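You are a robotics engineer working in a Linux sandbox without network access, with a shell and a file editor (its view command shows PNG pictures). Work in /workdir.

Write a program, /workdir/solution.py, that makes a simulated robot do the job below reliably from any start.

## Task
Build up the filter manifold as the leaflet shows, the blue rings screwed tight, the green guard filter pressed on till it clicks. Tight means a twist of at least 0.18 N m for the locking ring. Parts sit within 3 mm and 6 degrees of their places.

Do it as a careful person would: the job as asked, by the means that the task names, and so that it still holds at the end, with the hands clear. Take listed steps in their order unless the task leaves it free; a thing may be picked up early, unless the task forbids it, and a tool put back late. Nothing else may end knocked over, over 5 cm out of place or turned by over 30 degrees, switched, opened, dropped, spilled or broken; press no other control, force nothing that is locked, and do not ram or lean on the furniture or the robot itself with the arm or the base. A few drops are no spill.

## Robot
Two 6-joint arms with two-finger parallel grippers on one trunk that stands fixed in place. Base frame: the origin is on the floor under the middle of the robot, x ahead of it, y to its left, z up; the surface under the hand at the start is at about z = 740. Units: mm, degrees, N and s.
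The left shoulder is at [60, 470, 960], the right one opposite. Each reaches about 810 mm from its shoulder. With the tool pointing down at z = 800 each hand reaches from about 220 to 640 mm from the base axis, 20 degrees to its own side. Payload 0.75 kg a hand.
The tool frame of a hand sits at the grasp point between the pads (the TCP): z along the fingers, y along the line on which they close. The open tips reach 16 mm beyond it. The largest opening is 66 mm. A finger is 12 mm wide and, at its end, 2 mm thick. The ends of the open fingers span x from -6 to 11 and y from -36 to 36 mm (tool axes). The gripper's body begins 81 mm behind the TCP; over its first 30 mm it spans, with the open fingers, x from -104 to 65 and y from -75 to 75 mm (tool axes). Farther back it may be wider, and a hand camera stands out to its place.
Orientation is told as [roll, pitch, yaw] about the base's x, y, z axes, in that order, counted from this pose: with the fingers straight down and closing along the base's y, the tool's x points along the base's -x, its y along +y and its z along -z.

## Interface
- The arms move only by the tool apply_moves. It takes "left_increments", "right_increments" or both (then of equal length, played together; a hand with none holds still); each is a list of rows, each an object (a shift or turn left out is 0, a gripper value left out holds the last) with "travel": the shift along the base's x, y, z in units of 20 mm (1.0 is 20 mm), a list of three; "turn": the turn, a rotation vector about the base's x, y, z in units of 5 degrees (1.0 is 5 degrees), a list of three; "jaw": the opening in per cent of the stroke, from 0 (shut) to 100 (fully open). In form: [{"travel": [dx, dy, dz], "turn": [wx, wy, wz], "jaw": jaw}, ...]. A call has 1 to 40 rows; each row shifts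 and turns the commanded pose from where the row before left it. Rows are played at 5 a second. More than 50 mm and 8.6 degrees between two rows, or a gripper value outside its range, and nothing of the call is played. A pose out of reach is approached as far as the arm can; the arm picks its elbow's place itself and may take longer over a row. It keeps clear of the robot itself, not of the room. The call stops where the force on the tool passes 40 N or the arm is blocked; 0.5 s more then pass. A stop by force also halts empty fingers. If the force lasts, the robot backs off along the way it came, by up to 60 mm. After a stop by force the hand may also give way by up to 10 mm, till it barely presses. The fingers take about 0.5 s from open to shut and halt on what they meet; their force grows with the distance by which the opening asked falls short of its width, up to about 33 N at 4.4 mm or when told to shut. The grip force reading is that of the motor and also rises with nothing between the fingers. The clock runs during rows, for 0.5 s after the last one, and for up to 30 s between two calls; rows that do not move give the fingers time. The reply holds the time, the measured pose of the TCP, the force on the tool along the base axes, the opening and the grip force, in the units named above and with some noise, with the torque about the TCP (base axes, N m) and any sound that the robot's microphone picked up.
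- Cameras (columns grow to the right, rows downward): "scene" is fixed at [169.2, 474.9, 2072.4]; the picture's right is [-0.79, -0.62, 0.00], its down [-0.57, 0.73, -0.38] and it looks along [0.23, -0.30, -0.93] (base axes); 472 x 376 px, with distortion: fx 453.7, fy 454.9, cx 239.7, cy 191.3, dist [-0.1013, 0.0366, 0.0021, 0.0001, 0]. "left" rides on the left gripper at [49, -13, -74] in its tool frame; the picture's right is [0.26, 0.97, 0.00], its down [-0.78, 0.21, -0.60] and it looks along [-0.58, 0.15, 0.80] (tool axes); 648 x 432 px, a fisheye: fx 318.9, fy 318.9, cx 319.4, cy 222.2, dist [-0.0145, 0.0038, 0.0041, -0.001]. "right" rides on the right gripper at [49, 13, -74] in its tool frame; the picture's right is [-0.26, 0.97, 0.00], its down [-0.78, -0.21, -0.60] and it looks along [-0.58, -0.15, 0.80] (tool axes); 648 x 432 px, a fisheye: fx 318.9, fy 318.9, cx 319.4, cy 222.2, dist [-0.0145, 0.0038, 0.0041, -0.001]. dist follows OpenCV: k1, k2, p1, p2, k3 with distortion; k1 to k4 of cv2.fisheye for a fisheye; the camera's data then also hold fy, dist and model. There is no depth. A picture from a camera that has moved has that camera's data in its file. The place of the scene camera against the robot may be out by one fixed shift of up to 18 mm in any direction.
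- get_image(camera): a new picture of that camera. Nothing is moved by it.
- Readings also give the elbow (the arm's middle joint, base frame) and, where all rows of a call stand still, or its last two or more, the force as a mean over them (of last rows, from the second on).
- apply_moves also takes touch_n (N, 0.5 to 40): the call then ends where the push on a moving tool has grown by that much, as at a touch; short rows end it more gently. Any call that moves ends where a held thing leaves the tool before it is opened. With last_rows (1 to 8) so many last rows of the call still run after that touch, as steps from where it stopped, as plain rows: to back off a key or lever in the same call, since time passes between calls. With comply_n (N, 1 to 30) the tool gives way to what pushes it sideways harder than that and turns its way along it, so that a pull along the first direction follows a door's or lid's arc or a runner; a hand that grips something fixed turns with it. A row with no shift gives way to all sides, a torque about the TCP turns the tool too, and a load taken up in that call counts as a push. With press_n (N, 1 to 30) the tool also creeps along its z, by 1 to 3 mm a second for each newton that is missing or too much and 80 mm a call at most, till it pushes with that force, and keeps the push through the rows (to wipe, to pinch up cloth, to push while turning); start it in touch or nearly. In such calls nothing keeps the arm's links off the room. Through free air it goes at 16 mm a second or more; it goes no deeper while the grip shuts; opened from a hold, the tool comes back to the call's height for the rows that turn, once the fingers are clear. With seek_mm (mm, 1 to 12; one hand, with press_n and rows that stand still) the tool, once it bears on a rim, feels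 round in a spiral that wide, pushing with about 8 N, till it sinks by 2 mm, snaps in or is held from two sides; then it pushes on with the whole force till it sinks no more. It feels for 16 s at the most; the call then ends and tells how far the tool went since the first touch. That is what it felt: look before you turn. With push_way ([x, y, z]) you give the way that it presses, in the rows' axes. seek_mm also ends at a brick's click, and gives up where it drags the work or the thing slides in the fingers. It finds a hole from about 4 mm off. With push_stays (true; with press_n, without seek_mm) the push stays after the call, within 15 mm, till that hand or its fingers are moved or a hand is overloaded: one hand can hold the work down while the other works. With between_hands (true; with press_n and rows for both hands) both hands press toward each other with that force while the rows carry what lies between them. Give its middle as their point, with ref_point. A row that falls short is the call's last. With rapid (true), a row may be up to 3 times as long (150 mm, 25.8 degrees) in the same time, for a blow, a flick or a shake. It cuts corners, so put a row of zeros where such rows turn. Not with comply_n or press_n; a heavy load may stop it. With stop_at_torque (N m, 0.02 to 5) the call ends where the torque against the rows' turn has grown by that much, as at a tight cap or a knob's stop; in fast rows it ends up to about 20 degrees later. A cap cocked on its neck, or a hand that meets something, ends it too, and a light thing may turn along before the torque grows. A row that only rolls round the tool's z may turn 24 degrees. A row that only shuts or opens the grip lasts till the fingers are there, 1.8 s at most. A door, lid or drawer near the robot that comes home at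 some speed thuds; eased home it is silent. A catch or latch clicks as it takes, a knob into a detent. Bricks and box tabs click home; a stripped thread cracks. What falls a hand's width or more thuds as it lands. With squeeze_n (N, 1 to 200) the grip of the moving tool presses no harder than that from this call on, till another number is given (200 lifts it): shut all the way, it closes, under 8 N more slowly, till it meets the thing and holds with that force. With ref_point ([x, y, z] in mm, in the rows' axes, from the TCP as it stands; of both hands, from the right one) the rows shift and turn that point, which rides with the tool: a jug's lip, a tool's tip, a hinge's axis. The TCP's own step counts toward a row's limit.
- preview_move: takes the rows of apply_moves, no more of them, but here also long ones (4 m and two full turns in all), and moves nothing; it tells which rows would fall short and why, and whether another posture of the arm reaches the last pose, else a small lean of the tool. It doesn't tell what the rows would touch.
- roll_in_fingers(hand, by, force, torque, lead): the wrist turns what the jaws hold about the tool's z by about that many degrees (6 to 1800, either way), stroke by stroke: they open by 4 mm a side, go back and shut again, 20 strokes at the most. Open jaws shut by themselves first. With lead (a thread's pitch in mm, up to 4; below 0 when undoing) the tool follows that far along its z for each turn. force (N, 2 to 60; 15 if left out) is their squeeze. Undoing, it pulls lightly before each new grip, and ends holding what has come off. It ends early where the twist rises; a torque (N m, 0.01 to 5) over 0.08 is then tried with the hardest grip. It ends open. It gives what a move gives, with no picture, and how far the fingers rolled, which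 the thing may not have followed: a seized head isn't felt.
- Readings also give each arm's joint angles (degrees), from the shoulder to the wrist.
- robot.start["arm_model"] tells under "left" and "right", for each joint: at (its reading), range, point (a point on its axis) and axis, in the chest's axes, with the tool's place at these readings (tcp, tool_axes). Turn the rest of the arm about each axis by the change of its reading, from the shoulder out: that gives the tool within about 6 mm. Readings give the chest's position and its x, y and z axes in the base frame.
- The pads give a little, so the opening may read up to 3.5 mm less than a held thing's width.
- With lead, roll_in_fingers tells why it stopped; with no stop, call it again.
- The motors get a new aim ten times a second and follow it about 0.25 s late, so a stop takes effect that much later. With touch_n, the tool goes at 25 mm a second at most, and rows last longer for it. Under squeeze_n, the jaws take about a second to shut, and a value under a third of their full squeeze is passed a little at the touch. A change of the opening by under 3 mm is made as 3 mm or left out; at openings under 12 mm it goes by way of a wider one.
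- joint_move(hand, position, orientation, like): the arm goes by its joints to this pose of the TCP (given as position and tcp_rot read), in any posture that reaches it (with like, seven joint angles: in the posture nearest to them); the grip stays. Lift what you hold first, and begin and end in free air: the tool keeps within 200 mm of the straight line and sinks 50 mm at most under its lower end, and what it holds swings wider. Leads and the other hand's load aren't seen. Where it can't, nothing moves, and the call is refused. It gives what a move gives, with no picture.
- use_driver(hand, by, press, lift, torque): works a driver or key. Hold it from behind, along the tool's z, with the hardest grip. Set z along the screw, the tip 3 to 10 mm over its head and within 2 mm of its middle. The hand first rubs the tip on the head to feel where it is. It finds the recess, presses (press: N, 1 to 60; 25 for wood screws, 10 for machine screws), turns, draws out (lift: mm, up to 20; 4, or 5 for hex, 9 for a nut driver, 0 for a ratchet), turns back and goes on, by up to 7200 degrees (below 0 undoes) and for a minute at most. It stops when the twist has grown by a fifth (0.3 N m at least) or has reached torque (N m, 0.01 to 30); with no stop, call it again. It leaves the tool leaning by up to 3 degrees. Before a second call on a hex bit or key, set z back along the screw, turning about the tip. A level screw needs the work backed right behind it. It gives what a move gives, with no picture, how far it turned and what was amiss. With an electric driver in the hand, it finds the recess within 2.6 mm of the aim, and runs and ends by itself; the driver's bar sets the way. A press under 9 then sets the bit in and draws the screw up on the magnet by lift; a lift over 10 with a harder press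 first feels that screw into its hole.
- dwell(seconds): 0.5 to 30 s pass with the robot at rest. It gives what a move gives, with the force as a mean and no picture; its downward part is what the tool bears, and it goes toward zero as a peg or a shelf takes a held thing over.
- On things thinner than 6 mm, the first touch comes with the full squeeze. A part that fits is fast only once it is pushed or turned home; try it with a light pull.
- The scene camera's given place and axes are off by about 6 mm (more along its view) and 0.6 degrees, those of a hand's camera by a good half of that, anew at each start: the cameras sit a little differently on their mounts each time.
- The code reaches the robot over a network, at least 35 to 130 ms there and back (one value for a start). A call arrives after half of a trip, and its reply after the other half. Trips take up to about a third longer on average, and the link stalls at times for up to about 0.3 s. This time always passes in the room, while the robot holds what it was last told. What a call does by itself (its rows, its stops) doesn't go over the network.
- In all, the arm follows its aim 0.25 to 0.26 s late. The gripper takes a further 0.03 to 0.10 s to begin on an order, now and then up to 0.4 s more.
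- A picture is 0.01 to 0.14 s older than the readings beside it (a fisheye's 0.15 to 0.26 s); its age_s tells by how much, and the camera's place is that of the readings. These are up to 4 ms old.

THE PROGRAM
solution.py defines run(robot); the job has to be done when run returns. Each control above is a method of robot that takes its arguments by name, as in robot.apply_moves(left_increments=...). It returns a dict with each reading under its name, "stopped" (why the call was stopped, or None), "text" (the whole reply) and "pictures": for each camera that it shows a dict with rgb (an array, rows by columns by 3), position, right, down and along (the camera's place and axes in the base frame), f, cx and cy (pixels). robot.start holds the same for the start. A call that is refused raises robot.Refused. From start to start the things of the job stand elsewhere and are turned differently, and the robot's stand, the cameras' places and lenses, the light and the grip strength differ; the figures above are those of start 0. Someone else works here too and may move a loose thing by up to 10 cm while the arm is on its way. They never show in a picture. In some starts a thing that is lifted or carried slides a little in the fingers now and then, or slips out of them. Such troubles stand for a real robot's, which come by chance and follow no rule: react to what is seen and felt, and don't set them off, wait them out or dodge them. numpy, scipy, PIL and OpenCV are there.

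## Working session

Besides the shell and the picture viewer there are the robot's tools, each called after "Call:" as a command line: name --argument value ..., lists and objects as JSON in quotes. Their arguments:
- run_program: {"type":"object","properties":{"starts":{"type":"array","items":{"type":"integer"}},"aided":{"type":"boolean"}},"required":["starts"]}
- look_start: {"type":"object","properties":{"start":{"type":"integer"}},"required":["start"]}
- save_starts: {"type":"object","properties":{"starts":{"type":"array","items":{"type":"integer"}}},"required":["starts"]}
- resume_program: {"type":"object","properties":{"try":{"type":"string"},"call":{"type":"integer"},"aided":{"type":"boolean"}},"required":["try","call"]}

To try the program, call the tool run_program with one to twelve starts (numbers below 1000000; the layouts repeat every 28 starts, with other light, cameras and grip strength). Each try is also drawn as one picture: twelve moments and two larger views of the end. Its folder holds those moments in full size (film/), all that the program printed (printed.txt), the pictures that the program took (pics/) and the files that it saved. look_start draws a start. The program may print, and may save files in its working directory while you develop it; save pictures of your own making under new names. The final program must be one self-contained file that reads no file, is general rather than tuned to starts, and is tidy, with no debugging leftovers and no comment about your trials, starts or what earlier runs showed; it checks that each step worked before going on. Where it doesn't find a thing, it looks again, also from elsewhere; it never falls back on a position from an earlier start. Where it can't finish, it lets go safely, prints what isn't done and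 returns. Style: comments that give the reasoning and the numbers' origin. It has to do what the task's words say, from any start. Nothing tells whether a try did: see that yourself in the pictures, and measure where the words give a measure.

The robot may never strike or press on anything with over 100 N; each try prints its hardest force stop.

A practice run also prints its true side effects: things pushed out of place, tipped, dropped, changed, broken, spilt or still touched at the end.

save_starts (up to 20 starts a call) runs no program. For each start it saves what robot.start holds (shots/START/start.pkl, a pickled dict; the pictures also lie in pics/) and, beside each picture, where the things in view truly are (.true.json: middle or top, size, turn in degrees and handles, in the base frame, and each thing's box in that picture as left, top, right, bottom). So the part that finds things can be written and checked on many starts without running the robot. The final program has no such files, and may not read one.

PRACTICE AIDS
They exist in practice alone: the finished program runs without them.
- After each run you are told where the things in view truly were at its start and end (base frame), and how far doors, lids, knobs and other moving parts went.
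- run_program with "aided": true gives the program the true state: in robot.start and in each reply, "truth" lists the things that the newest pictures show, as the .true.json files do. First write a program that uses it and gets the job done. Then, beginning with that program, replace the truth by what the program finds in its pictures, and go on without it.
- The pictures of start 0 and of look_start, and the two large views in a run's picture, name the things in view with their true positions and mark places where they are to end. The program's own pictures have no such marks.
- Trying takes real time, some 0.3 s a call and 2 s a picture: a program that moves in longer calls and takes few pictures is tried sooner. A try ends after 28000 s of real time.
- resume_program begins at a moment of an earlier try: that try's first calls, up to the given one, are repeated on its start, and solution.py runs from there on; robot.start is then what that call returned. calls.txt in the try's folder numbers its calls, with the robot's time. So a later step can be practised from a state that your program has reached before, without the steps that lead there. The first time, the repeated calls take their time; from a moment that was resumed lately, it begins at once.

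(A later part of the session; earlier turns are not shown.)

```bash
cd /workdir; cat dev/src/50_plan.py dev/src/60_bench.py
```

```text
# ----------------------------------------------------------------------------- planning

PINCH = np.array([3.0, 0, 11])  # the middle between the pads, 5 mm behind the tips (tool frame)
SLANTS = np.arange(-172.5, 181, 7.5) * DEG
TURNS, FINE_TURNS = np.arange(0, 360, 15) * DEG, np.arange(0, 360, 5) * DEG
HOVER = 65.0  # from this far back the hand camera shows a part whole, clear of the fingers
CRAMPED = 1.5  # mm of room, beyond what is asked to spare, that are too few for the wide opening

# Where each part is taken: the height of the pinch on its outline, its width there, the
# squeeze (N), and the most that the fingers may slant against its axis when it is fitted.
Grip = collections.namedtuple("Grip", "height width squeeze slant")
GRIPS = {"guard": Grip(24.5, 43.6, 200, 38 * DEG), "bung": Grip(24, 42, 20, 38 * DEG),
         "head": Grip(48, 49.8, 200, 46 * DEG), "frit": Grip(6.5, 35.8, 200, 38 * DEG),
         "funnel": Grip(45, 42.6, 200, 46 * DEG), "ring": Grip(10, 58.2, 200, 46 * DEG),
         "unit": Grip(67.8, 58.2, 200, 46 * DEG), "lid": Grip(19, 13.4, 200, 46 * DEG)}

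# The gripper's body as seen by the other hand (tool frame): rails, the two cameras, the wrist.
BODY = [((-32, 32), (-75, 75), (-115, -81)), ((-107, -30), (-26, 26), (-140, -85)),
        ((30, 68), (-32, 32), (-110, -70)), ((-38, 38), (-42, 42), (-230, -115))]
ROBOT = [box((-230, 182), (-600, 600), (760, 835)), box((-40, 135), (395, 545), (835, 990)),
         box((-40, 135), (-545, -395), (835, 990))]


def opening(kind, cramped=False):
    return min(66.0, GRIPS[kind].width + (9 if cramped else 18))


@functools.lru_cache(None)
def hand_points(width):
    """Points on the hand, and the extra room (mm) that each asks for: more far from the tips."""
    points = []
    for z in (16.1, 10, 3, -5, -14, -24, -34, -44, -52, -66):
        x0, x1, y0, y1 = (np.interp(-z, -FINGER[[0, 1, 3, 4], 0], FINGER[[0, 1, 3, 4], k]) for k in range(1, 5))
        across = np.linspace(x0, x1, int((x1 - x0) / 11) + 2)
        points += [box(across, side * (width / 2 + np.array([y0, y1])), [z]) for side in (-1, 1)]
    for solid in BODY:
        grid = box(*(np.linspace(low, high, int((high - low) / 24) + 2) for low, high in solid))
        points.append(grid[np.isclose(grid[..., None], solid).any((1, 2))])
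    points = np.vstack(points)
    return points, np.interp(-points[:, 2], (0, 70), (0, 7))


def room(X, spare, obstacles, most=30.0, floor=TABLE - 4):
    """The least gap between each set of points (..., n, 3) and the bench or the obstacles.

    The bench counts as 4 mm lower, as its height is well known and touching it does no harm."""
    flat = X.reshape(-1, 3)
    x, y, z = columns = np.ascontiguousarray(flat.T, np.float32)
    gaps, least, greatest = flat[:, 2] - floor, columns.min(1), columns.max(1)
    for obstacle in obstacles:
        skin = obstacle.skin
        low, high = np.float32(skin.min(0) - most - 8), np.float32(skin.max(0) + most + 8)
        if (low < greatest).all() and (high > least).all():
            near = np.flatnonzero((z < high[2]) & (x > low[0]) & (x < high[0]) & (y > low[1]) & (y < high[1]))
            gaps[near] = np.minimum(gaps[near], obstacle.gap(flat[near]))
    return np.minimum((gaps.reshape(X.shape[:-1]) - spare).min(-1), most)


def hand_room(p, R, width, obstacles, load=None, care=1.0, most=30.0):
    """The gap round the hand in these poses, with the points of a load (tool frame)."""
    points, spare = hand_points(round(width))
    spare = care * spare
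    if load is not None:
        points, spare = np.vstack([points, load]), np.r_[spare, np.zeros(len(load))]
    return room(p[..., None, :] + points @ np.swapaxes(R, -1, -2), spare, obstacles, most)


def strain(q):
    """How awkward a posture is: near the joints' ends, or far from those of the calibration."""
    margin = np.minimum(q - LOWEST, HIGHEST - q) / DEG
    return ((np.maximum(0, 1 - margin / 14) ** 2).sum(-1) * 2
            + (q[..., 3] / (70 * DEG)) ** 2 + (q[..., 5] / (120 * DEG)) ** 2)


def gap_cost(gap):
    return np.where(gap > 0.5, 24 / (np.abs(gap) + 1) ** 1.3 - 0.4, np.inf)


def pose_costs(arm, p, R, kind, obstacles, rise=45.0):
    """What it costs to handle a part in these tool poses; infinite where the hand can't get in and out.

    The open hand comes and goes along its fingers, the laden one from `rise` mm above. Where
    it is cramped, a narrower opening and less room to spare will do, at a price."""
    back = R[..., 2]
    ways = np.stack([p, p - HOVER * back, p + UP * rise, p - 0.4 * HOVER * back, p + UP * rise / 2])
    costs = strain(arm.joints(ways[:3], np.stack([R] * 3))).max(0) + 4 * (1 + back[..., 2]) ** 2
    good = np.isfinite(costs) & (back[..., 2] < -np.cos(63 * DEG))
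    costs[~good] = np.inf
    if good.any():
        ways, R = ways[:, good], R[good]
        gap = hand_room(ways, R, opening(kind), obstacles, most=14).min(0)
        extra, cramped = gap_cost(gap), (gap > -9) & (gap <= CRAMPED)
        if cramped.any():
            gap = hand_room(ways[:, cramped], R[cramped], opening(kind, True), obstacles, care=0.4, most=10).min(0)
            extra[cramped] = 7 + gap_cost(gap)
        costs[good] += extra
    return costs


def jaw_for(p, R, kind, obstacles):
    return opening(kind, hand_room(np.array([p, p - 0.4 * HOVER * R[:, 2]]), np.array([R, R]), opening(kind),
                                   obstacles).min() <= CRAMPED)


def grasp_axes(axis, slant=SLANTS[:, None], turn=TURNS):
    """Tool axes that pinch a thing across its axis, slanted against it and turned about it."""
    return frame_of(axis) @ about(2, turn) @ about(1, -slant) @ DOWN


def grasp_place(thing, R, height=None):
    return thing.at(height or GRIPS[thing.kind].height) - R @ PINCH


def grasp_costs(arm, thing, obstacles, rise=45.0, turns=TURNS):
    """Costs by slant and turn."""
    R = grasp_axes(thing.axis, turn=turns)
    return pose_costs(arm, grasp_place(thing, R), R, thing.kind, obstacles, rise)


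def best_stroke(costs):
    """(cost, first index, steps) of the best clockwise sweep through these costs by turn."""
    return min((costs[np.arange(first - steps, first + 1)].max() + 30 / steps, first, steps)
               for first in range(len(TURNS)) for steps in range(1, 9))


def hand_blocks(p, R):
    """An open hand as an obstacle for the other."""
    return [Block(p + corners @ R.T)
            for corners in [box(*solid) for solid in BODY] + [block.corners for block in finger_blocks(66)]]


def route(arm, goal, width, obstacles, load=None):
    """Joint waypoints to the goal: straight if that is clear, else with the shoulder raised between."""
    best, most = None, -np.inf
    ends = np.array([arm.q, goal])
    at_ends = hand_room(*arm.tool(ends), width, obstacles, load)
    for first, second in sorted(itertools.product((0, 7, 14, 24, 36), repeat=2), key=sum):
        way = np.array([ends[0], *(ends - np.outer((first, second), np.eye(6)[1]) * DEG), ends[1]])
        q = np.vstack([np.linspace(a, b, int(np.abs(b - a).max() / (2.5 * DEG)) + 2)
                       for a, b in zip(way, way[1:])])
        p, R = arm.tool(q)
        # The arm cuts corners and trails by up to 20 mm; near the ends there may be less room.
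        wanted = np.minimum(22, (at_ends - 1 + 0.15 * np.linalg.norm(p[:, None] - p[[0, -1]], axis=2)).min(1))
        margin = (hand_room(p, R, width, obstacles, load) - wanted).min()
        if margin > most:
            best, most = [b for a, b in zip(way, way[1:]) if np.abs(b - a).max() > 1e-6], margin
        if margin >= 0:
            break
    if most < -12:
        raise Trouble("no clear way for the %s arm" % arm.side)
    return best or [goal]


def vantage(arm, point, distance, obstacles, shunned=(), load=None):
    """(cost, joints) of the best pose to see the point from, unlike the shunned eyes."""
    R = about(2, TURNS) @ about(1, -np.arange(-15, 50, 10)[:, None] * DEG) @ DOWN
    way = R @ unit(np.array([0, 0, 80.0]) - arm.lens)  # just below the fingertips in the picture
    eye = point - way * distance
    p = eye - R @ arm.lens
    q = arm.joints(p, R)
    costs = np.nan_to_num(strain(q) + 0.4 * np.abs(q - arm.q).sum(-1), nan=np.inf)
    for other in shunned:
        costs += 6 * np.maximum(0, 1 - angle(way, unit(point - other)) / (40 * DEG))
    good = np.isfinite(costs)
    if good.any():
        sight = point - way[good][:, None] * np.arange(45, distance, 8)[:, None]
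        costs[good] += (np.where(hand_room(p[good], R[good], 66, obstacles, load) > 18, 0, np.inf)
                        + 0.3 * np.maximum(0, 18 - room(sight, 0, obstacles)))
    best = np.unravel_index(costs.argmin(), costs.shape)
    return costs[best], q[best]
# ----------------------------------------------------------------------------- the bench

STEPS = ("guard", "bung", "head", "frit", "funnel", "ring", "lid")  # the leaflet's order
COUNTS = {kind: 1 if kind == "guard" else 3 for kind in STEPS}
UNIT = ("head", "frit", "funnel", "ring")

# What each part is put on; how far its foot then lies above that one's foot (mm, measured in
# pictures of fitted parts; the ring before it is turned); and the push (N) that seats it.
Seat = collections.namedtuple("Seat", "on rise push")
SEATS = {"guard": Seat("nipple", 46.4, 24), "bung": Seat("cup", 46.0, 10), "head": Seat("bung", -2.0, 4),
         "frit": Seat("head", 62.5, 0), "funnel": Seat("frit", 3.5, 0), "ring": Seat("funnel", -3.2, 0),
         "unit": Seat("bung", -2.0, 4), "lid": Seat("unit", 120.0, 0)}


def seat_on(stack, kind):
    """The part as it is to sit on the stack. Above the head all is centred on that, not on the frit."""
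    base = stack[2] if kind in UNIT[1:] else stack[-1]
    rise = sum(SEATS[name].rise for name in (UNIT[1:UNIT.index(kind) + 1] if kind in UNIT[1:] else [kind]))
    return Thing(kind, base.at(rise), base.axis if base.kind != "bung" else UP)


# Poses of the left hand (the right one mirrors them) for the first look round: x, y, z, and
# heading, tilt and roll in degrees. They cover the arm's side, high enough for an arm that is
# not yet calibrated, and differ enough to tell the errors of its joints apart.
SURVEY = [(280, 430, 980, 0, -8, 0), (440, 440, 980, 0, 0, 0), (590, 410, 980, -10, 12, 0),
          (560, 140, 970, -20, 22, 0), (430, 130, 970, -25, 0, 0), (280, 130, 980, -15, -8, 0),
          (430, 290, 940, -95, 15, 0), (470, 130, 920, -42, 42, 0), (470, 150, 950, -40, 22, -70),
          (400, 260, 940, 45, 15, 0)]
REST = (250, 500, 1040, 0, 0, 0)  # out of the other arm's way and sight


def posture(arm, x, y, z, heading, tilt, roll):
    R = about(2, arm.sign * heading * DEG) @ about(1, -tilt * DEG) @ DOWN @ about(2, arm.sign * roll * DEG)
    return arm.joints(np.array([x, arm.sign * y, z], float), R)


class Bench:
    """What is known of the work place, and the looking that keeps it up to date."""

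    def __init__(self, robot):
        self.robot = robot
        self.arms = [Arm(robot, "left"), Arm(robot, "right")]
        self.solids, self.walls = [], [Block(corners) for corners in ROBOT]
        self.stacks, self.loose = [], []  # each stack: its cup or nipple, then what sits on it
        self.doubtful = []  # likenesses of parts that were too faint to be sure of
        self.units = 0  # how many rings have been screwed on
        self.origin, self.frame = None, None
        self.scene = None  # where a part was last handled
        self.working = None  # the arm that is away from its rest

    def things(self, *but):
        """Everything on the bench that can hide something."""
        return [thing for thing in self.solids + self.loose + sum(self.stacks, []) if thing not in but]

    def obstacles(self, *but):
        return self.things(*but) + self.walls

    def missing(self):
        """The kinds of which a part's place isn't known."""
        parts = self.loose + sum(self.stacks, []) + [arm.load for arm in self.arms if arm.load]
        known = collections.Counter(thing.kind for thing in parts)
        known.update(UNIT * self.units)
        return [kind for kind, count in {**COUNTS, "unit": self.units}.items() if known[kind] < count]

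    def wanting(self, kind):
        return [stack for stack in self.stacks if stack[-1].kind == SEATS[kind].on]

    def cells(self):
        grid = box(np.arange(BENCH_X[0] + 30, 370, CELL), np.arange(BENCH_Y[0] + 30, BENCH_Y[1], CELL), [20])
        return self.origin + grid @ self.frame.T

    def look(self, arm):
        return View(arm, self.robot.get_image(camera=arm.side)["pictures"][arm.side])

    def travel(self, arm, goal, jaw=None):
        """Take the arm to these joints round everything known, the other arm resting meanwhile."""
        if self.working not in (arm, None):
            self.rest()
        self.working = arm
        load = None if arm.load is None else arm.load.skin
        way = route(arm, goal, max(arm.width, jaw or 0), self.obstacles(), load)
        arm.follow([(q, 40) for q in way], jaw)

    def rest(self):
        if self.working is not None:
            self.travel(self.working, posture(self.working, *REST), jaw=66)
            self.working = None

    def view_from(self, point, distance, shunned=(), arms=None):
        """A picture of the point by the arm that gets it best, from another side than those shunned."""
        offers = [(*vantage(arm, point, distance, self.obstacles(), [view.eye for view in shunned]), arm)
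                  for arm in arms or self.arms]
        cost, q, arm = min(offers, key=lambda offer: offer[0] + 2 * (offer[2] is not self.working))
        if not np.isfinite(cost):
            raise Unseen("no pose shows that place")
        self.travel(arm, q, jaw=66)
        return self.look(arm)

    def survey(self):
        """Look round with both hands; calibrate the arms; find the fixtures and the parts."""
        views, (left, right) = [], self.arms
        right.follow([(posture(right, *REST), 45)])
        for arm in self.arms:
            for pose in SURVEY:
                arm.follow([(posture(arm, *pose), 45)])
                views.append(self.look(arm))
            place_camera(arm, views[-len(SURVEY):])
            if arm is left:
                arm.follow([(posture(arm, *REST), 45)])
        self.working = right
        self.understand(views)
        for arm, y in ((right, -130), (right, -20), (left, 20), (left, 130)):
            views.append(self.view_from(self.origin + self.frame @ (0, y, 60), 190, views[20:][-1:], [arm]))
        self.calibrate(views, common_spots(views))
        self.doubtful = []
        self.search(views, self.cells())
        return views

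    def understand(self, views):
        pairs = common_spots(views)
        calibrate_roughly(self.arms, views, pairs)
        seats = find_manifold(views, box(np.arange(300, 650, CELL), np.arange(-270, 400, CELL), [TABLE + 50]))
        if seats is None:
            raise Trouble("the manifold was not found")
        self.stacks = [[seat] for seat in seats]
        for seat in seats:
            refit(seat, views, seats, spread=(3, 3, 1), tilt=0.001)
        self.lay_out(views, pairs)
        self.search(views, self.cells(), thorough=False)
        self.calibrate(views, pairs)

    def lay_out(self, views, pairs):
        cups = np.array([stack[0].foot for stack in self.stacks[:3]])
        along = unit((cups[2] - cups[0]) * (1, 1, 0))
        self.origin, self.frame = np.r_[cups.mean(0)[:2], TABLE], np.array([np.cross(along, UP), along, UP]).T
        solids, walls = fixtures(self.origin, self.frame)
        for view in views:
            view.overlook([])
        self.solids = solids + [find_leaflet(views, pairs)]
        self.walls = walls + [Block(corners) for corners in ROBOT]

    def calibrate(self, views, pairs):
        marks = [stack[0] for stack in self.stacks] + [
            thing for thing in self.loose
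            if thing.kind != "head" and thing.axis[2] > 0.999 and abs(thing.foot[2] - TABLE) < 2]
        for mark in marks:
            mark.axis = UP
        calibrate_finely(views, pairs, marks, self.things())
        self.lay_out(views, pairs)
        for thing in self.loose:
            if thing not in marks:
                refit(thing, views, self.things(), spread=(3, 3, 3), tilt=0.1)

    def search(self, views, cells, thorough=True):
        """Look in these pictures and squares for the parts whose place isn't known.

        The likely poses are tried first: standing, then any rest, then leaning on something."""
        for stage, coloured in itertools.product(range(3 if thorough else 1), (True, False)):
            kinds, found = [kind for kind in self.missing() if (kind in COLOURS) == coloured], []
            if not kinds:
                continue
            for view in views:
                view.overlook(self.things())
            places = [] if coloured else busy_cells(cells, views)
            for kind in kinds:
                shape = SHAPES[kind]
                poses = shape.poses([[0], shape.rests[1:], np.radians([25, 120, 150])][stage])
                poses += [(UP, shape.middle + RACK_FLOOR)] * (stage == 1)
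                if coloured:
                    places = [place for place in blob_places(kind, views)
                              if np.linalg.norm(cells - place, axis=1).min() < CELL
                              and all(thing.gap(place) > 5 for thing in self.loose if thing.kind == kind)]
                found += candidates(kind, poses, places, views, 10, self.things())
                if kind == "frit" and stage == 0:  # on its post, or slid off that and leaning on it
                    posts = self.origin + box([FRIT_STAND], np.arange(-90, 91, CELL), [POST]) @ self.frame.T
                    poses = [(axis, height + 4) for axis, height in shape.poses([27 * DEG])]
                    found += candidates(kind, poses + [(UP, POST + shape.middle)], posts, views, 8)
            self.accept(found, views, tilt=0.1 if stage else 0.02)

    def accept(self, found, views, tilt, least=SURE):
        """Fit these guesses to the pictures and keep the good ones; the rest may be worth a closer look."""
        fitted = []
        for thing, seen_by in zip(found, views_of([thing.middle for thing in found], views, 6)):
            options = dict(views=seen_by, others=self.things(), spread=(10, 10, 3), tilt=tilt)
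            if fit(thing, **options) > 0.3:
                # A barrel looks alike from both ends: the rival with more edges beyond chance wins.
                rivals = [thing] if thing.kind == "frit" else [thing, thing.flipped()]
                fitted.append(max(rivals, key=lambda rival: (fit(rival, **options) - 0.35) * rival.seen))
        for thing in sorted(fitted, key=lambda thing: -thing.score):
            if thing.kind in self.missing() and not any(clash(thing, other) for other in self.things()):
                (self.loose if thing.score > least else self.doubtful).append(thing)

    def review(self, views):
        """Forget the loose parts that these pictures show to be gone."""
        for thing, seen_by in zip(list(self.loose), views_of([thing.middle for thing in self.loose], views, 3)):
            trial = thing.copy()
            if fit(trial, seen_by, self.things(thing), spread=(2, 2, 1), tilt=0.02) < 0.3 and trial.seen > 60:
                self.loose.remove(thing)

    def look_closer(self, least):
        doubts, self.doubtful = best_of([(thing.score, thing) for thing in self.doubtful
                                         if thing.kind in self.missing() and thing.score > 0.38], 4), []
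        for _, thing in doubts:
            if thing.kind in self.missing() and not any(clash(thing, other) for other in self.things()):
                views = []
                for _ in range(3):
                    views += self.views_from([thing.middle], 170, views)
                self.accept([thing], views, 0.1, least)

    def views_from(self, points, distance, shunned=()):
        """Pictures of those of the points that an arm can get to see."""
        views = []
        for point in points:
            with contextlib.suppress(Unseen):
                views.append(self.view_from(point, distance, shunned))
        return views

    def hunt(self, centre):
        """Look till every part's place is known: round the centre, if any, then all over the bench."""
        cells, views = self.cells(), []
        if centre is not None:
            centre = np.r_[centre[:2], TABLE + 20]
            for _ in range(3):
                views += self.views_from([centre], 270, views)
            self.doubtful = []
            self.review(views)
            self.search(views, cells[np.linalg.norm(cells - centre, axis=1) < 200])
        # The search goes up one side and down the other; each round looks from new sides.
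        tour = self.origin + np.array([(x, y, 20) for i, y in enumerate(range(-500, 501, 167))
                                       for x in (-110, 60, 230)[::(-1) ** i]]) @ self.frame.T
        for least in (SURE - 0.04, SURE - 0.08):
            self.look_closer(least)
            if self.missing():
                views += self.views_from(tour, 270, views[-len(tour):])
                self.review(views)
                self.search(views, cells)
        self.look_closer(SURE - 0.1)
```

```bash
cd /workdir; cat dev/src/70_hand.py dev/src/75_parts.py dev/src/77_moves.py
```

```text
# ----------------------------------------------------------------------------- small moves

def carried(arm):
    """The part in the fingers, in the room's frame."""
    p, R = arm.tool()
    return Thing(arm.load.kind, p + R @ arm.load.foot, R @ arm.load.axis)


def hold(arm, thing):
    """Note where this part sits in the fingers."""
    p, R = arm.tool()
    arm.load.foot, arm.load.axis = (thing.foot - p) @ R, thing.axis @ R


def grip(arm, jaw, squeeze=200):
    arm.call([{"jaw": float(np.clip(jaw / 0.66, 0, 100))}], squeeze_n=squeeze)


def let_go(arm, jaw):
    """Take the push off first, or the freed arm would spring on."""
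    arm.aim(arm.q, 8)
    thing, arm.load = arm.load and carried(arm), None
    grip(arm, jaw)
    return thing


def glide(arm, p, R, step=6.0, **options):
    """Go straight to this tool pose, `step` mm a row."""
    p0, R0 = arm.tool()
    shares = np.linspace(0, 1, int(np.linalg.norm(p - p0) / 30) + 2)[1:, None]
    way = arm.joints(p0 + shares * (p - p0), spin(shares * spin_between(R0, R)) @ R0, slack=8 * DEG)
    arm.follow([(q, step) for q in way], **options)


def shift(arm, way, step=10.0, **options):
    p, R = arm.tool()
    glide(arm, p + way, R, step, **options)


def back_off(arm):
    shift(arm, -HOVER * arm.tool()[1][:, 2])


def steer(arm, point, goal, within, dip=2.0):
    """Sink onto the goal in small steps, putting the sideways error right on the way.

    The joints stick and slip, so each step lands 0.6 mm off; the last few millimetres are
    only taken once a step happened to land well. It also ends on top of something."""
    stuck = touching = False
    for _ in range(24):
        off = goal - arm.at(point)
        say(arm, off, point)  #D
        lined_up = np.linalg.norm(off[:2]) < within
        if off[2] > dip:
            shift(arm, UP * (off[2] + 18))
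            shift(arm, goal + UP * 7 - arm.at(point), 5, rest=False)
        elif (off[2] > -1.2 and lined_up) or touching:
            return
        else:
            side = arm.sideways()
            across = sum(0.7 * (off @ way) * way * (abs(off @ way) > within / 2)
                         for way in (side, np.cross(side, UP)))
            down = np.clip(-0.7 * off[2], 1, 4) + 1.5 * stuck if lined_up or off[2] < -3 else 0
            stuck = arm.nudge(across - UP * down) < 0.3 and down > 0
            touching = stuck and off[2] > -5 and arm.bearing() > 6


def sink(arm, point, goal, force=4.0):
    """Go down till the point is at the goal's height or is held up; gives how far it stays above."""
    for _ in range(40):
        off = goal - arm.at(point)
        say(arm, off, point)  #D
        if off[2] > -0.5 or arm.bearing() > force:
            break
        arm.nudge(off * (0.3, 0.3, 0) - UP * np.clip(-0.5 * off[2], 2, 4))
    return arm.at(point)[2] - goal[2]


def feel_in(arm, point, goal):
    """Slide a part that bears on a rim round in a spiral; gives whether it sank to the goal.

    The command has to swing by some millimetres before the joints' friction lets the part follow."""
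    middle, last = (goal - arm.at(point)) * (1, 1, 0), np.zeros(3)
    for k in range(18):
        swing = middle + (1.5 + 0.25 * k) * about(2, 70 * DEG * k)[:, 0]
        arm.nudge(swing - last)
        say(arm, goal - arm.at(point), point)  #D
        last = swing
        if arm.at(point)[2] < goal[2]:
            arm.nudge(middle - last)
            return True
    return False


def press(arm, point, goal, force):
    """Push straight down at the goal: each joint is told to go as much further as it will yield."""
    R = arm.tool()[1]
    q = arm.joints(goal - R @ point, R, slack=1)
    arm.aim(q + arm.drag + arm.yielding(q, point, force), 4)
    say(arm, goal - arm.at(point), point)  #D
# ----------------------------------------------------------------------------- moving parts

def locate(thing, view, others, reach, height, tilt):
    """Fit a thing that is within `reach` mm sideways and `height` mm up or down of where it is thought."""
    grid = level_grid(reach, reach / 9)
    rivals = [thing.copy(), thing.copy()]
    rivals[1].move(grid[slide([thing], [view], grid)[0].argmax()])
    for rival in rivals:
        fit(rival, [view], others, spread=(reach / 2, reach / 2, height), tilt=tilt, reaches=(6, 4, 2, 2))
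    best = rivals[int(rivals[1].score > rivals[0].score + 0.03)]
    thing.foot, thing.axis, thing.score, thing.seen = best.foot, best.axis, best.score, best.seen
    return best.score


def inspect(bench, arm):
    """Measure how the part sits in the fingers, where it may have slid or swung; gives the picture."""
    view, R, rivals = bench.look(arm), arm.tool()[1], [carried(arm), carried(arm)]
    pinch, grid = arm.at(PINCH), level_grid(9, 1.5)[:, [0, 2, 1]] @ R.T
    swung = [Thing(arm.load.kind, pinch + turn @ (rivals[0].foot - pinch), turn @ rivals[0].axis)
             for turn in spin(np.arange(-24, 25, 4)[:, None] * DEG * R[:, 1])]
    best, offset = divmod(slide(swung, [view], grid).argmax(), len(grid))
    rivals[1] = swung[best]
    rivals[1].move(grid[offset])
    for rival in rivals:
        fit(rival, [view], (), spread=(3, 0.5, 3), tilt=(0.02, 0.15, 0.02), frame=R, reaches=(8, 5, 3, 2, 2))
    best = rivals[int(rivals[1].score > rivals[0].score + 0.08)]
    note('inspect', (best.foot - carried(arm).foot) @ R, 'deg %.1f' % (angle(best.axis, carried(arm).axis) / DEG), [r.score for r in rivals], 'w', arm.width)  #D
    if best.score > 0.25:
        hold(arm, best)
    return view


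def reach_for(bench, arm, thing, R):
    """Look at the thing from just behind the grasp, then bring the open fingers round it."""
    was, obstacles = thing.copy(), bench.obstacles(thing)
    jaw = jaw_for(grasp_place(thing, R), R, thing.kind, obstacles)
    bench.travel(arm, arm.joints(grasp_place(thing, R) - HOVER * R[:, 2], R), jaw=jaw)
    view = bench.look(arm)
    found = locate(thing, view, bench.things(thing), 9, 0.6, (0.02, 0.02, 0.15))
    note('hover', thing.middle - was.middle, 'deg %.1f' % (angle(thing.axis, was.axis) / DEG), found); shot(bench, view, [thing], thing.kind + '_hover')  #D
    if found < 0.33 and thing in bench.loose:
        bench.loose.remove(thing)
        raise Trouble("the %s is not where it was" % thing.kind)
    R = spin(np.cross(was.axis, thing.axis)) @ R
    if hand_room(grasp_place(thing, R), R, jaw, obstacles, care=0) < -1.5:
        raise Trouble("the %s has moved up to something" % thing.kind)
    glide(arm, grasp_place(thing, R) + UP * 9, R, step=10, rest=False)
    steer(arm, PINCH, thing.at(GRIPS[thing.kind].height) + UP * 0.5, 1.5)
    return jaw


def pick(bench, arm, thing, R):
    """Take a loose part and lift it clear."""
    hand = GRIPS[thing.kind]
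    jaw = reach_for(bench, arm, thing, R)
    grip(arm, 0, hand.squeeze)
    note('shut', arm.at(PINCH) - thing.at(hand.height), arm.width)  #D
    bench.loose.remove(thing)
    if not -5 < arm.width - hand.width < 3:  # the pads give by up to 3.5 mm
        let_go(arm, jaw)
        raise Trouble("the fingers did not get the %s right" % thing.kind)
    arm.load = thing
    hold(arm, thing.copy())
    thing.foot[1] -= thing.at(hand.height)[1]  # the fingers have drawn it to their middle
    shift(arm, UP * 45)
    view = inspect(bench, arm)
    shot(bench, view, [carried(arm)], thing.kind + '_held')  #D


def carry_poses(arm, goal):
    """Tool poses, by turn, that put the part in the fingers where the goal is."""
    across = unit(np.cross([0, 1.0, 0], arm.load.axis))
    R = frame_of(goal.axis) @ about(2, TURNS) @ np.array([across, np.cross(arm.load.axis, across), arm.load.axis])
    return goal.foot - R @ arm.load.foot, R


def bring(bench, arm, goal, height):
    """Carry the part to so high above the goal, with the hand turned as suits there.

    Gives the opening that there is room for."""
    p, R = carry_poses(arm, goal)
    costs = pose_costs(arm, p, R, goal.kind, bench.obstacles(), height)
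    if not np.isfinite(costs.min()):
        raise Trouble("the %s can't be put there as it is held" % goal.kind)
    best = costs.argmin()
    bench.travel(arm, arm.joints(p[best] + UP * height, R[best]))
    return jaw_for(p[best], R[best], goal.kind, bench.obstacles())


def line_up(arm, goal, height):
    """Set the part parallel to the goal and so high above it, leaving the joints sliding down."""
    R = spin(np.cross(carried(arm).axis, goal.axis)) @ arm.tool()[1]
    glide(arm, goal.foot + UP * height - R @ arm.load.foot, R, step=5, rest=False)


def put_down(bench, arm, goal):
    """Leave the part on the bench, to be taken in another way or by the other hand."""
    jaw = bring(bench, arm, goal, 45)
    inspect(bench, arm)
    line_up(arm, goal, 10)
    steer(arm, arm.load.foot, goal.foot + UP * 3, 4, dip=5)
    sink(arm, arm.load.foot, goal.foot - UP * 3, 2)
    thing = arm.load
    thing.foot = let_go(arm, jaw).foot * (1, 1, 0) + UP * goal.foot[2]
    thing.axis = goal.axis
    back_off(arm)
    view = bench.look(arm)
    found = locate(thing, view, bench.things(), 18, 0.6, (0.02, 0.02, 0.15))
    note('left', thing.foot - goal.foot, found); shot(bench, view, [thing], thing.kind + '_down')  #D
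    if found < 0.45:
        raise Trouble("the %s did not stay where it was put" % goal.kind)
    bench.loose.append(thing)


def sight(bench, stack, view, hiding):
    """Take the place of what a part is to go on from this picture, in which the part shows too:
    so the arm's own error drops out."""
    for thing in stack[2:] or stack[-1:]:
        trial = thing.copy()
        fit(trial, [view], bench.things(thing) + hiding, spread=(1.5, 1.5, 0.5),
            tilt=0.01 if len(stack) > 2 else 0.001, reaches=(5, 3, 2))
        note(' sight', thing.kind, trial.foot - thing.foot, 'deg %.1f' % (angle(trial.axis, UP) / DEG), trial.score, trial.seen)  #D
        if trial.score > 0.35:
            thing.foot, thing.axis = trial.foot, trial.axis


def enter(bench, arm, stack, free):
    """From above the stack, get the part over the rim and home; gives whether it went."""
    kind, view = arm.load.kind, inspect(bench, arm)
    sight(bench, stack, view, [carried(arm)])
    shot(bench, view, [carried(arm)] + stack, kind + '_over')  #D
    goal, foot, push = seat_on(stack, kind), arm.load.foot, SEATS[kind].push
    # The ring's bore is wide; what has to find the funnel is the lip, 11.5 mm up inside it.
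    mouth = stack[-1].at(stack[-1].shape.top - 11.5) if kind == "ring" else goal.at(free)
    line_up(arm, Thing(kind, mouth, goal.axis), 12)
    steer(arm, foot, mouth + UP * 2, 1.2 if kind == "bung" else 0.7, dip=1.5)
    if free < 5:  # too shallow to be felt; the picture afterwards tells
        sink(arm, foot, goal.foot - UP * (kind != "frit"), 2)
        return True
    if sink(arm, foot, mouth - UP * 4) > 1 and not feel_in(arm, foot, mouth - UP * 3):
        return False
    arm.sounds = []
    sink(arm, foot, goal.foot - UP * 2, 3)
    for force in range(4, push + 1, 3 if kind == "bung" else 4):
        press(arm, foot, np.r_[arm.at(foot)[:2], goal.foot[2]], force)
        if kind == "guard" and "snap" in arm.sounds:
            break
    note('end', arm.at(foot) - goal.foot, set(arm.sounds))  #D
    return "snap" in arm.sounds if kind == "guard" else arm.at(foot)[2] < goal.foot[2] + 5


def misfit(bench, stack, thing, view):
    """Measure the part and what it sits on in the same picture; gives by how many times the allowed
    distance or lean (2.5 mm and 5 degrees, for a frit in its shallow recess less) it is off."""
    sight(bench, stack, view, [thing])
    goal = seat_on(stack, thing.kind)
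    locate(thing, view, bench.things(thing), 4.5, 3, 0.06)
    off, lean = thing.foot - goal.foot, angle(thing.axis, goal.axis) / DEG
    note('PLACED', thing.kind, off, 'deg %.1f' % lean, thing.score); shot(bench, view, stack + [thing], thing.kind + '_placed')  #D
    return max(np.linalg.norm(off[:2]) / 2.5, abs(off[2]) / (4 if thing.kind == "ring" else 2.5),
               lean / (3.5 if thing.kind == "frit" else 5))


def mount(bench, arm, stack):
    """Fit the part in the fingers on the stack, let go, and look whether it sits right."""
    thing = arm.load
    free = stack[-1].shape.top - SEATS[thing.kind].rise  # this high above its seat it is clear
    jaw = bring(bench, arm, seat_on(stack, thing.kind), free + 28)
    for _ in range(3):
        if enter(bench, arm, stack, free):
            break
        arm.aim(arm.q, 8)
        shift(arm, UP * (seat_on(stack, thing.kind).foot[2] + free + 28 - carried(arm).foot[2]), 6)
    else:
        raise Trouble("the %s did not go home" % thing.kind)
    let_go(arm, jaw)
    goal = seat_on(stack, thing.kind)
    thing.foot, thing.axis = goal.foot, goal.axis
    back_off(arm)
    off = misfit(bench, stack, thing, bench.look(arm))
    if thing.score < 0.33:
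        raise Trouble("the %s is not on its seat" % thing.kind)
    if off > 1:
        bench.loose.append(thing)
        raise Trouble("the %s sits askew" % thing.kind)
    if thing.kind in ("guard", "bung"):  # these sit fast, so their true place is the seat's
        thing.foot, thing.axis = seat_on(stack, thing.kind).foot, UP
    stack.append(thing)
# ----------------------------------------------------------------------------- choosing moves

EASY = 12.0  # plain moves cost 1 to 8

# A part in a hand or on the bench, with what it costs the arm to take it, by slant and turn.
Start = collections.namedtuple("Start", "arm thing costs")


def starts_of(bench, thing, obstacles):
    return [Start(arm, thing, grasp_costs(arm, thing, obstacles, turns=FINE_TURNS)) for arm in bench.arms]


def free_spots(size, obstacles):
    """A few places between the arms with room to leave a part."""
    grid = box(np.arange(250, 620, 20), np.arange(-200, 201, 20), [TABLE + 40])
    gaps = room(np.stack([grid, grid - UP * 36], 1), 0, obstacles, 90, floor=0)
    tall = room(grid[:, None] + UP * 110, 0, obstacles, 110, floor=0)
    merit = np.where(gaps > size + 6, np.minimum(gaps - size, 35) + 0.3 * tall, -np.inf)
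    merit, spots = merit - 0.12 * np.abs(grid[:, 1]) - 0.05 * np.abs(grid[:, 0] - 330), []
    while len(spots) < 5 and np.isfinite(merit.max()):
        spots.append(grid[merit.argmax()] * (1, 1, 0) + UP * TABLE)
        merit[np.linalg.norm((grid - spots[-1])[:, :2], axis=1) < 70] = -np.inf
    return spots


def seat_ends(bench, kind, stacks, obstacles):
    """(arm, stack, cost by slant) of fitting such a part on each stack."""
    limit = np.where(np.abs(SLANTS) < GRIPS[kind].slant, (SLANTS / (30 * DEG)) ** 2, np.inf)
    return [(arm, stack, limit + grasp_costs(arm, seat_on(stack, kind), obstacles,
                                             stack[-1].shape.top - SEATS[kind].rise + 28).min(1))
            for stack in stacks for arm in bench.arms]


def best_move(starts, ends):
    """(cost, start, slant's index, end): a grasp keeps its slant, so that has to suit both ends."""
    return min(((total.min(), start, total.argmin(), end) for start in starts for arm, end, onward in ends
                if arm is start.arm for total in [start.costs.min(1) + onward]),
               key=lambda move: move[0], default=(np.inf,) * 4)


def plan_move(bench, starts, stacks, obstacles, direct=True):
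    """The best next move that gets a part to one of the stacks: the start, the slant's index, and
    the stack or a pose on the bench. Where no grasp suits both ends or no arm reaches both, the
    part is left on the bench between, once or more: first standing is tried, then lying."""
    kind, halts = starts[0].thing.kind, []
    shape, ends = SHAPES[kind], seat_ends(bench, kind, stacks, obstacles)
    skipped, hardship = 0 if direct else len(ends), min(start.costs.min() for start in starts)
    flat = [tilt for tilt in shape.safe_rests if np.sin(tilt) < 0.1][:1 if kind == "frit" else 2]
    for level, tilts in enumerate([flat, [tilt for tilt in shape.safe_rests if np.sin(tilt) > 0.1], [], [], []]):
        cost, start, slant, end = best_move(starts, ends[skipped:])
        if cost < hardship + EASY * (level + 1) or level == 4:
            break
        for spot, (axis, height) in itertools.product(free_spots(shape.size, obstacles),
                                                      shape.poses(tilts, 30 * DEG)):
            pose = Thing.around(kind, spot + UP * height, axis)
            halts.append((pose, {arm: grasp_costs(arm, pose, obstacles).min(1) for arm in bench.arms}))
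        onwards = [min((costs[arm] + onward).min() for arm, _, onward in ends) for _, costs in halts]
        ends += [(arm, pose, costs[arm] + onward + 8) for (pose, costs), onward in zip(halts, onwards)
                 for arm in bench.arms if np.isfinite(onward)]
    if not np.isfinite(cost):
        raise Trouble("no hand can take a %s to its place" % kind)
    note('PLAN', kind, start[0].side, start[1].middle, 'slant %.0f' % (SLANTS[slant] / DEG), 'cost %.1f' % cost, 'level', level, *((end.middle, end.axis) if isinstance(end, Thing) else (end[0].foot,)))  #D
    return start, slant, end


def deliver(bench, arm, end):
    bench.scene = (end if isinstance(end, Thing) else end[0]).foot
    (put_down if isinstance(end, Thing) else mount)(bench, arm, end)


def move(bench, start, slant, end):
    arm, thing, costs = start
    bench.scene = thing.middle
    pick(bench, arm, thing, grasp_axes(thing.axis, SLANTS[slant], FINE_TURNS[costs[slant].argmin()]))
    deliver(bench, arm, end)


def fetch(bench, kind):
    """Move a loose part of this kind to its seat, or a step nearer to it."""
    stacks = bench.wanting(kind)
    starts = sum((starts_of(bench, thing, bench.obstacles(thing)) for thing in bench.loose if thing.kind == kind), [])
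    cost, *direct = best_move(starts, seat_ends(bench, kind, stacks, bench.obstacles()))
    if cost < EASY:
        note('PLAN', kind, direct[0].arm.side, direct[0].thing.middle, 'slant %.0f' % (SLANTS[direct[1]] / DEG), 'cost %.1f' % cost, direct[2][0].foot)  #D
        return move(bench, *direct)
    thing = min(starts, key=lambda start: start.costs.min()).thing
    move(bench, *plan_move(bench, [start for start in starts if start.thing is thing], stacks, bench.obstacles(thing)))


def carry_on(bench, arm):
    """Find a way on for the part that a trouble has left in the fingers."""
    likeness = (UP @ about(1, -SLANTS) @ DOWN) @ arm.load.axis
    start = Start(arm, arm.load, np.where(likeness == likeness.max(), 0, np.inf)[:, None])
    deliver(bench, arm, plan_move(bench, [start], bench.wanting(arm.load.kind), bench.obstacles())[2])


def built_up(bench, kind):
    """The three stacks as they will be when this kind is due."""
    stacks = [[stack[0]] for stack in bench.stacks[:3]]
    for stack, name in itertools.product(stacks, STEPS[1:STEPS.index(kind)]):
        stack.append(seat_on(stack, name))
        if name == "ring":
            stack[2:] = [Thing("unit", stack[2].foot)]
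    return stacks


def make_way(bench, thing, due):
    """Move a part that stands by the manifold away from it, if what is built there will shut it in."""
    thing.weighed = True
    stacks = built_up(bench, thing.kind)
    built = sum(stacks, []) + [seat_on(stack, thing.kind) for stack in stacks]
    built.append(seat_on(bench.stacks[3][:1], "guard"))
    if min(other.gap(thing.middle) for other in built) > 110:
        return
    gone = [other for other in bench.loose if other.kind in STEPS[:STEPS.index(thing.kind)]]
    later = min(start.costs.min() for start in starts_of(bench, thing, bench.obstacles(thing, *gone) + built))
    starts = starts_of(bench, thing, bench.obstacles(thing))
    now = min(start.costs.min() for start in starts)
    note('WAY', thing.kind, thing.middle, now, later)  #D
    if later > max(EASY, now + 5):
        move(bench, *plan_move(bench, starts, stacks, bench.obstacles(thing) + sum(stacks, []), direct=False))
    elif later > EASY:
        thing.weighed = due  # it may come free when its neighbours have gone
```

```bash
cd /workdir; cat dev/src/80_ring.py dev/src/90_job.py dev/t_job.py dev/d_run.py dev/d_state.py dev/vs.py
```

```text
# ----------------------------------------------------------------------------- the locking ring

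# The head turns freely in its bung, so a ring can be run down on the manifold but not tightened
# there, and both hands don't reach every port. So the filter is lifted out by its ring, the
# other hand holds its head against the twist, and it is set back.
THREAD = 5.0  # mm that the ring goes down, in two turns
TWIST = 0.38  # N m as read; friction adds up to 0.1, so this is well over the 0.18 asked for

# Where the hands meet when the left one has the ring (the right one mirrors it): the ring's
# middle, and the heading and tilt of the filter, which stays upright enough to keep its frit.
MEETING, MEETING_HEADING, MEETING_TILT = (400, 120, 1100), 60 * DEG, 42 * DEG
HOLDER_HEIGHT, HOLDER_SLANT = 47.0, 103 * DEG  # on the head's plain barrel, from a little below


def orbit(arm, thing, R, turns):
    """Joints that pinch the thing with the tool's axes R turned about it by each of these angles."""
    R = spin(np.multiply.outer(turns, thing.axis)) @ R
    return arm.joints(grasp_place(thing, R), R, slack=8 * DEG)


def plan_strokes(bench, thing, slants):
    """The arm, its tool's axes at the start and the angle of the longest easy stroke round a ring."""
    offers = []
    for arm in bench.arms:
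        costs = grasp_costs(arm, thing, bench.obstacles(thing), 60)
        offers += [(cost + (SLANTS[i] / (30 * DEG)) ** 2, arm, grasp_axes(thing.axis, SLANTS[i], TURNS[first]),
                    steps * TURNS[1]) for i in slants for cost, first, steps in [best_stroke(costs[i])]]
    cost, *stroke = min(offers, key=lambda offer: offer[0])
    note('STROKES', stroke[0].side, 'slant %.0f' % (angle(stroke[1][:, 2], -UP) / DEG), stroke[2] / DEG, cost)  #D
    if not np.isfinite(cost):
        raise Trouble("no hand can turn this ring")
    return stroke


def run_down(bench, stack):
    """Screw the ring down on the manifold till the picture shows it well on the thread."""
    head, _, funnel, ring = stack[2:]
    bench.scene = ring.middle
    arm, R, sweep = plan_strokes(bench, ring, np.flatnonzero(np.abs(SLANTS) < GRIPS["ring"].slant))
    turns = np.linspace(0, -sweep, int(sweep / (14 * DEG)) + 1)
    for total in (720, 360, 360, 360):
        reach_for(bench, arm, ring, R)
        upright = Thing("ring", stack[0].foot * (1, 1, 0) / 2 + ring.foot * (0.5, 0.5, 1))
        for count in range(int(np.ceil(total * DEG / sweep))):
            way = orbit(arm, upright, R, turns)
            if count:
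                arm.follow([(q, 18) for q in way[-2::-1]])
            grip(arm, 0)
            note(' stroke', rel(arm, arm.at(PINCH) - upright.at(10)), arm.width, end='')  #D
            if arm.width < GRIPS["ring"].width - 3:
                let_go(arm, 66)
                raise Trouble("the fingers missed the ring")
            # Pressed down with 10 N, the head sticks in its bung more than the ring does on the head.
            arm.follow([(q + arm.yielding(q, PINCH, 10), 14) for q in way[1:]], rest=False)
            note('', rel(arm, arm.at(PINCH) - upright.at(10)), np.array(arm.reply[arm.side + '_contact_force']), arm.reply[arm.side + '_ft_torque'])  #D
            let_go(arm, 66)
            upright.foot[2] = max(upright.foot[2] - 1.5 * sweep / (2 * np.pi), head.foot[2] + 58)
        back_off(arm)
        view = bench.look(arm)
        for thing in (funnel, ring):
            locate(thing, view, bench.things(thing), 4.5, 3, 0.03)
        gone = SEATS["ring"].rise - (ring.foot - funnel.foot) @ funnel.axis
        note('GONE', gone, ring.score, funnel.score, ring.foot, funnel.foot); shot(bench, view, stack, 'run_down')  #D
        if min(ring.score, funnel.score) < 0.3:
            break
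        if gone > 0.55 * THREAD:
            stack[2:] = [Thing("unit", head.foot, head.axis)]
            bench.units += 1
            return
    raise Trouble("the ring did not take on its thread")


def holder_pose(unit_, sign=None):
    R = grasp_axes(unit_.axis, HOLDER_SLANT, 0.0)
    return grasp_place(unit_, R, HOLDER_HEIGHT), R


def present(bench, arm):
    """Hold the filter out to the other hand; gives the angle through which this one can turn there."""
    axis = about(2, arm.sign * MEETING_HEADING) @ about(1, MEETING_TILT) @ UP
    goal = Thing("unit", np.multiply(MEETING, (1, arm.sign, 1)) - axis * 66, axis)
    p, R = carry_poses(arm, goal)
    gaps = hand_room(p, R, 66, bench.obstacles() + hand_blocks(*holder_pose(goal)))
    costs = np.where(gaps > -2, np.nan_to_num(strain(arm.joints(p, R)), nan=np.inf) + 24 / (np.abs(gaps + 2) + 1) ** 1.3,
                     np.inf)
    cost, first, steps = best_stroke(costs)
    note('MEET', TURNS[first] / DEG, steps, cost, gaps[first], gaps[first - steps])  #D
    if not np.isfinite(cost):
        raise Trouble("the hands can't meet with the ring held so")
    bench.travel(arm, arm.joints(p[first], R[first]))
    inspect(bench, arm)
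    return min(steps, 5) * TURNS[1]


def take_head(bench, holder, filter_):
    """Close the free hand on the head of the filter that the other one holds out."""
    p, R = holder_pose(filter_)
    way = route(holder, holder.joints(p - HOVER * R[:, 2], R, slack=8 * DEG), 66, bench.obstacles() + [filter_])
    holder.follow([(q, 40) for q in way], 66)
    for back, reach in ((20, 9), (0, 3)):
        view = bench.look(holder)
        was = filter_.copy()  #D
        found = locate(filter_, view, (), reach, reach / 2, 0.03)
        note('holder sees', filter_.foot - was.foot, found); shot(bench, view, [filter_], 'holder')  #D
        if found < 0.4:
            raise Trouble("the filter does not hang whole from its ring")
        p, R = holder_pose(filter_)
        glide(holder, p - back * R[:, 2], R, step=7)
    for _ in range(3):
        if np.abs((holder.tool()[0] - p) @ R).max() > 1.8:
            glide(holder, p, R, step=5)
    grip(holder, 0)
    note('holder shut', (holder.tool()[0] - p) @ R, holder.width)  #D
    if abs(holder.width - GRIPS["head"].width) > 3.5:
        raise Trouble("the second hand did not get the head")


def twist(arm, holder, sweep):
    """Turn the ring against the held head, stroke by stroke, till both wrists feel the twist."""
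    filter_, (p, R) = carried(arm), arm.tool()
    turns = spin(np.multiply.outer(np.arange(0, -sweep - 1e-6, -5 * DEG), filter_.axis))
    way = arm.joints(filter_.foot + turns @ (p - filter_.foot), turns @ R, slack=8 * DEG)
    way = way[np.isfinite(way).all(1)]
    for _ in range(int(720 * DEG / sweep)):
        at_rest = np.array(arm.reply[holder.side + "_ft_torque"])
        for q in way[1:]:
            arm.follow([(q, 10)], rest=False)
            holder.read(arm.reply)
            felt = arm.reply[arm.side + "_ft_torque"] @ filter_.axis
            held = (at_rest - arm.reply[holder.side + "_ft_torque"]) @ filter_.axis
            print('[%.2f %.2f]' % (felt, held), end='')  #D
            if felt > TWIST and held > 0.6 * TWIST:
                return
        load = arm.load
        let_go(arm, 66)
        arm.follow([(q, 14) for q in way[-2::-3]] + [(way[0], 14)])
        grip(arm, 0)
        note('regrip', arm.width)  #D
        if arm.width > GRIPS["unit"].width - 3:
            arm.load = load
        else:
            raise Trouble("the fingers missed the ring")
    raise Trouble("the ring does not come tight")


def tighten(bench, stack):
    filter_ = stack[2]
    bench.scene = filter_.middle
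    arm, R, _ = plan_strokes(bench, filter_, np.flatnonzero(np.abs(SLANTS) < GRIPS["unit"].slant))
    holder = bench.arms[arm is bench.arms[0]]
    bench.loose.append(stack.pop())
    pick(bench, arm, filter_, R)
    shift(arm, UP * 15)
    sweep = present(bench, arm)
    try:
        take_head(bench, holder, carried(arm))
        twist(arm, holder, sweep)
        filter_.tight = True
        arm.aim(arm.q, 8)
    finally:
        holder.read(arm.reply if holder.reply["time"] < arm.reply["time"] else holder.reply)
        let_go(holder, 66)
        back_off(holder)
        holder.follow([(posture(holder, *REST), 40)])
    arm.read(holder.reply)
    inspect(bench, arm)
    deliver(bench, arm, stack)
# ----------------------------------------------------------------------------- the job

def next_step(bench):
    """(function, argument) of the first thing that the leaflet's order leaves to do."""
    if any(thing.kind == "unit" for thing in bench.loose):
        return fetch, "unit"
    for stack in bench.stacks:
        if stack[-1].kind == "ring":
            return run_down, stack
        if stack[-1].kind == "unit" and not stack[-1].tight:
            return tighten, stack
    for kind in STEPS:
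        if bench.wanting(kind) and any(thing.kind == kind for thing in bench.loose):
            for thing in bench.loose:
                if thing.kind in STEPS[max(2, STEPS.index(kind) + 1):] and thing.weighed != kind and thing.weighed is not True:
                    return make_way, thing, kind
            return fetch, kind
    return None


def get_clear(bench):
    """After a trouble, take the hand out from among things: straight up if laden, else backward."""
    arm = bench.working
    for _ in range(5 if arm else 0):
        p, R = arm.tool()
        if hand_room(p, R, arm.width, bench.obstacles(), arm.load and arm.load.skin) > 12 and p[2] > TABLE + 60:
            break
        shift(arm, 25 * (UP if arm.load else -R[:, 2]), 6)


def work(bench):
    troubles = 0
    while troubles < 12:
        try:
            laden = [arm for arm in bench.arms if arm.load]
            if laden:
                carry_on(bench, laden[0])
                continue
            if bench.missing():
                note('HUNT', bench.missing())  #D
                bench.hunt(bench.scene)
                note('hunted', bench.missing())  #D
            step = next_step(bench)
            if step is None:
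                return
            step[0](bench, *step[1:])
            progress(bench, step)  #D
        except Trouble as trouble:
            print("trying again:", trouble)
            troubles += 1
            with contextlib.suppress(Trouble):
                get_clear(bench)
ONE=True
def run(robot):
    B=begin(robot)
    if not STATE:
        B.survey(); progress(B,(Bench.survey,''))
        for t in B.loose:
            if t.axis[2]<.99 or t.score<.6: note(' odd',t.kind,t.middle,t.axis*10,t.score)
    if ONE:
        port=int(robot.start['left_position'][0])%3; w=Bench.wanting; print('PORT',port)
        Bench.wanting=lambda s,k:[x for x in w(s,k) if x is s.stacks[port] or x is s.stacks[3]]
    work(B); B.rest(); print('END',[[t.kind for t in s] for s in B.stacks],B.robot.t)
np.set_printoptions(precision=1,suppress=True,linewidth=200)
class Proxy:
    def __init__(s,robot,n=0): s.r=robot; s.n=n; s.start=robot.start; s.Refused=robot.Refused; s.t=0
    def __getattr__(s,k):
        f=getattr(s.r,k)
        def g(**kw):
            rep=f(**kw); s.n+=1; s.t=rep.get('time',s.t); return rep
        return g
def checkpoint(B,name):
    B.arms[0].read(B.robot.dwell(seconds=0.5)); pickle.dump((B.robot.n,dump(B)),open(f'ck_{name}.pkl','wb')); print('CHECK',name,B.robot.n,'t',B.robot.t,'cpu %.0f'%time.process_time())
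def begin(robot):
    if STATE:
        n,D=pickle.loads(zlib.decompress(base64.b64decode(STATE))); return restore(Bench(Proxy(robot,n)),D)
    return Bench(Proxy(robot))
def draw(v,things=(),others=(),s=2):
    im=cv2.resize(v.rgb[...,::-1],None,fx=s,fy=s,interpolation=cv2.INTER_CUBIC)
    for t in things:
        m=v.match(t,list(things)+list(others),2)
        if m:
            for u in v.project(m[0]): cv2.circle(im,tuple(np.round(((u+.5)*s-.5)*16).astype(int)),12,(0,255,255) if t.kind not in('lid','frit','funnel') else (255,0,255),-1,shift=4)
    return im[::-1,::-1].copy()
def shot(B,v,things,name):
    cv2.imwrite(f'v{B.robot.n:04d}_{name}.jpg',draw(v,things,B.things()))
def tell(arm,tag=''):
    r=arm.reply; s=arm.side; txt=r['text']; i=txt.find('time:')
    print('  ',tag,'p',arm.tool()[0],'F',np.array(r[s+'_contact_force']),'T',r[s+'_ft_torque'],'w',arm.width,r[s+'_gripper_force'],r['stopped'],{k:v for k,v in r.items() if not k.startswith(('left','right','chest','text','time','pictures','stopped','truth'))},txt[:i].replace('\n',' ')[:400])
def rel(arm,d):
    s=arm.sideways(); return np.array([d@np.cross(s,UP),d@s,d[2]])
def say(arm,off,point): print('(%.1f %.1f %.1f|%.0f)'%(*rel(arm,-off),arm.bearing()),end='')
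def note(*a,end='\n'):
    f=lambda x:'%.2f'%x if isinstance(x,(float,np.floating)) else '['+' '.join(map(f,x))+']' if isinstance(x,list) else str(x)
    print(*map(f,a),end=end)
def progress(B,step):
    pickle.dump((B.robot.n,dump(B)),open(f'ck_{B.robot.n}.pkl','wb')); print('== DONE',step[0].__name__,step[1] if isinstance(step[1],str) else '','call',B.robot.n,'t',B.robot.t,'cpu %.0f'%time.process_time(),flush=True)
import pickle,time,base64,zlib
def dump(B):
    T=lambda t:(t.kind,t.foot,t.axis,{k:v for k,v in t.__dict__.items() if k not in('shape',)})
    return dict(arms=[{k:(T(v) if isinstance(v,Thing) else v) for k,v in a.__dict__.items() if k not in('robot','reply')} for a in B.arms],solids=[b.corners for b in B.solids],walls=[b.corners for b in B.walls],
        stacks=[[T(t) for t in s] for s in B.stacks],loose=[T(t) for t in B.loose],units=B.units,origin=B.origin,frame=B.frame,working=None if B.working is None else B.arms.index(B.working))
def restore(B,D):
    def T(e):
        t=Thing(*e[:3]); t.__dict__.update(e[3]); return t
    for a,d in zip(B.arms,D['arms']):
        a.__dict__.update(d)
        if a.load is not None: a.load=T(a.load)
    B.solids=[Block(c) for c in D['solids']]; B.walls=[Block(c) for c in D['walls']]; B.stacks=[[T(t) for t in s] for s in D['stacks']]; B.loose=[T(t) for t in D['loose']]
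    B.units=D.get('units',0); B.origin,B.frame=D['origin'],D['frame']; B.working=None if D['working'] is None else B.arms[D['working']]
    return B
import sys,glob,cv2,numpy as np
d=sys.argv[1]; fs=[f for f in sorted(glob.glob(f'/workdir/runs/{d}*/v*.jpg')) if len(sys.argv)<3 or any(a in f for a in sys.argv[2].split(','))]
if len(sys.argv)>3: fs=eval('fs['+sys.argv[3]+']')
ims=[]
for f in fs:
    im=cv2.imread(f)[200:864,290:1010]; im=cv2.resize(im,None,fx=.6,fy=.6,interpolation=cv2.INTER_AREA); cv2.putText(im,f.split('/')[-1][1:-4],(3,14),0,.5,(0,255,0),1); ims.append(im)
n=min(4,len(ims)); ims+=[ims[0]*0]*(-len(ims)%n); cv2.imwrite('/tmp/a.png',np.vstack([np.hstack(ims[i:i+n]) for i in range(0,len(ims),n)]))
```

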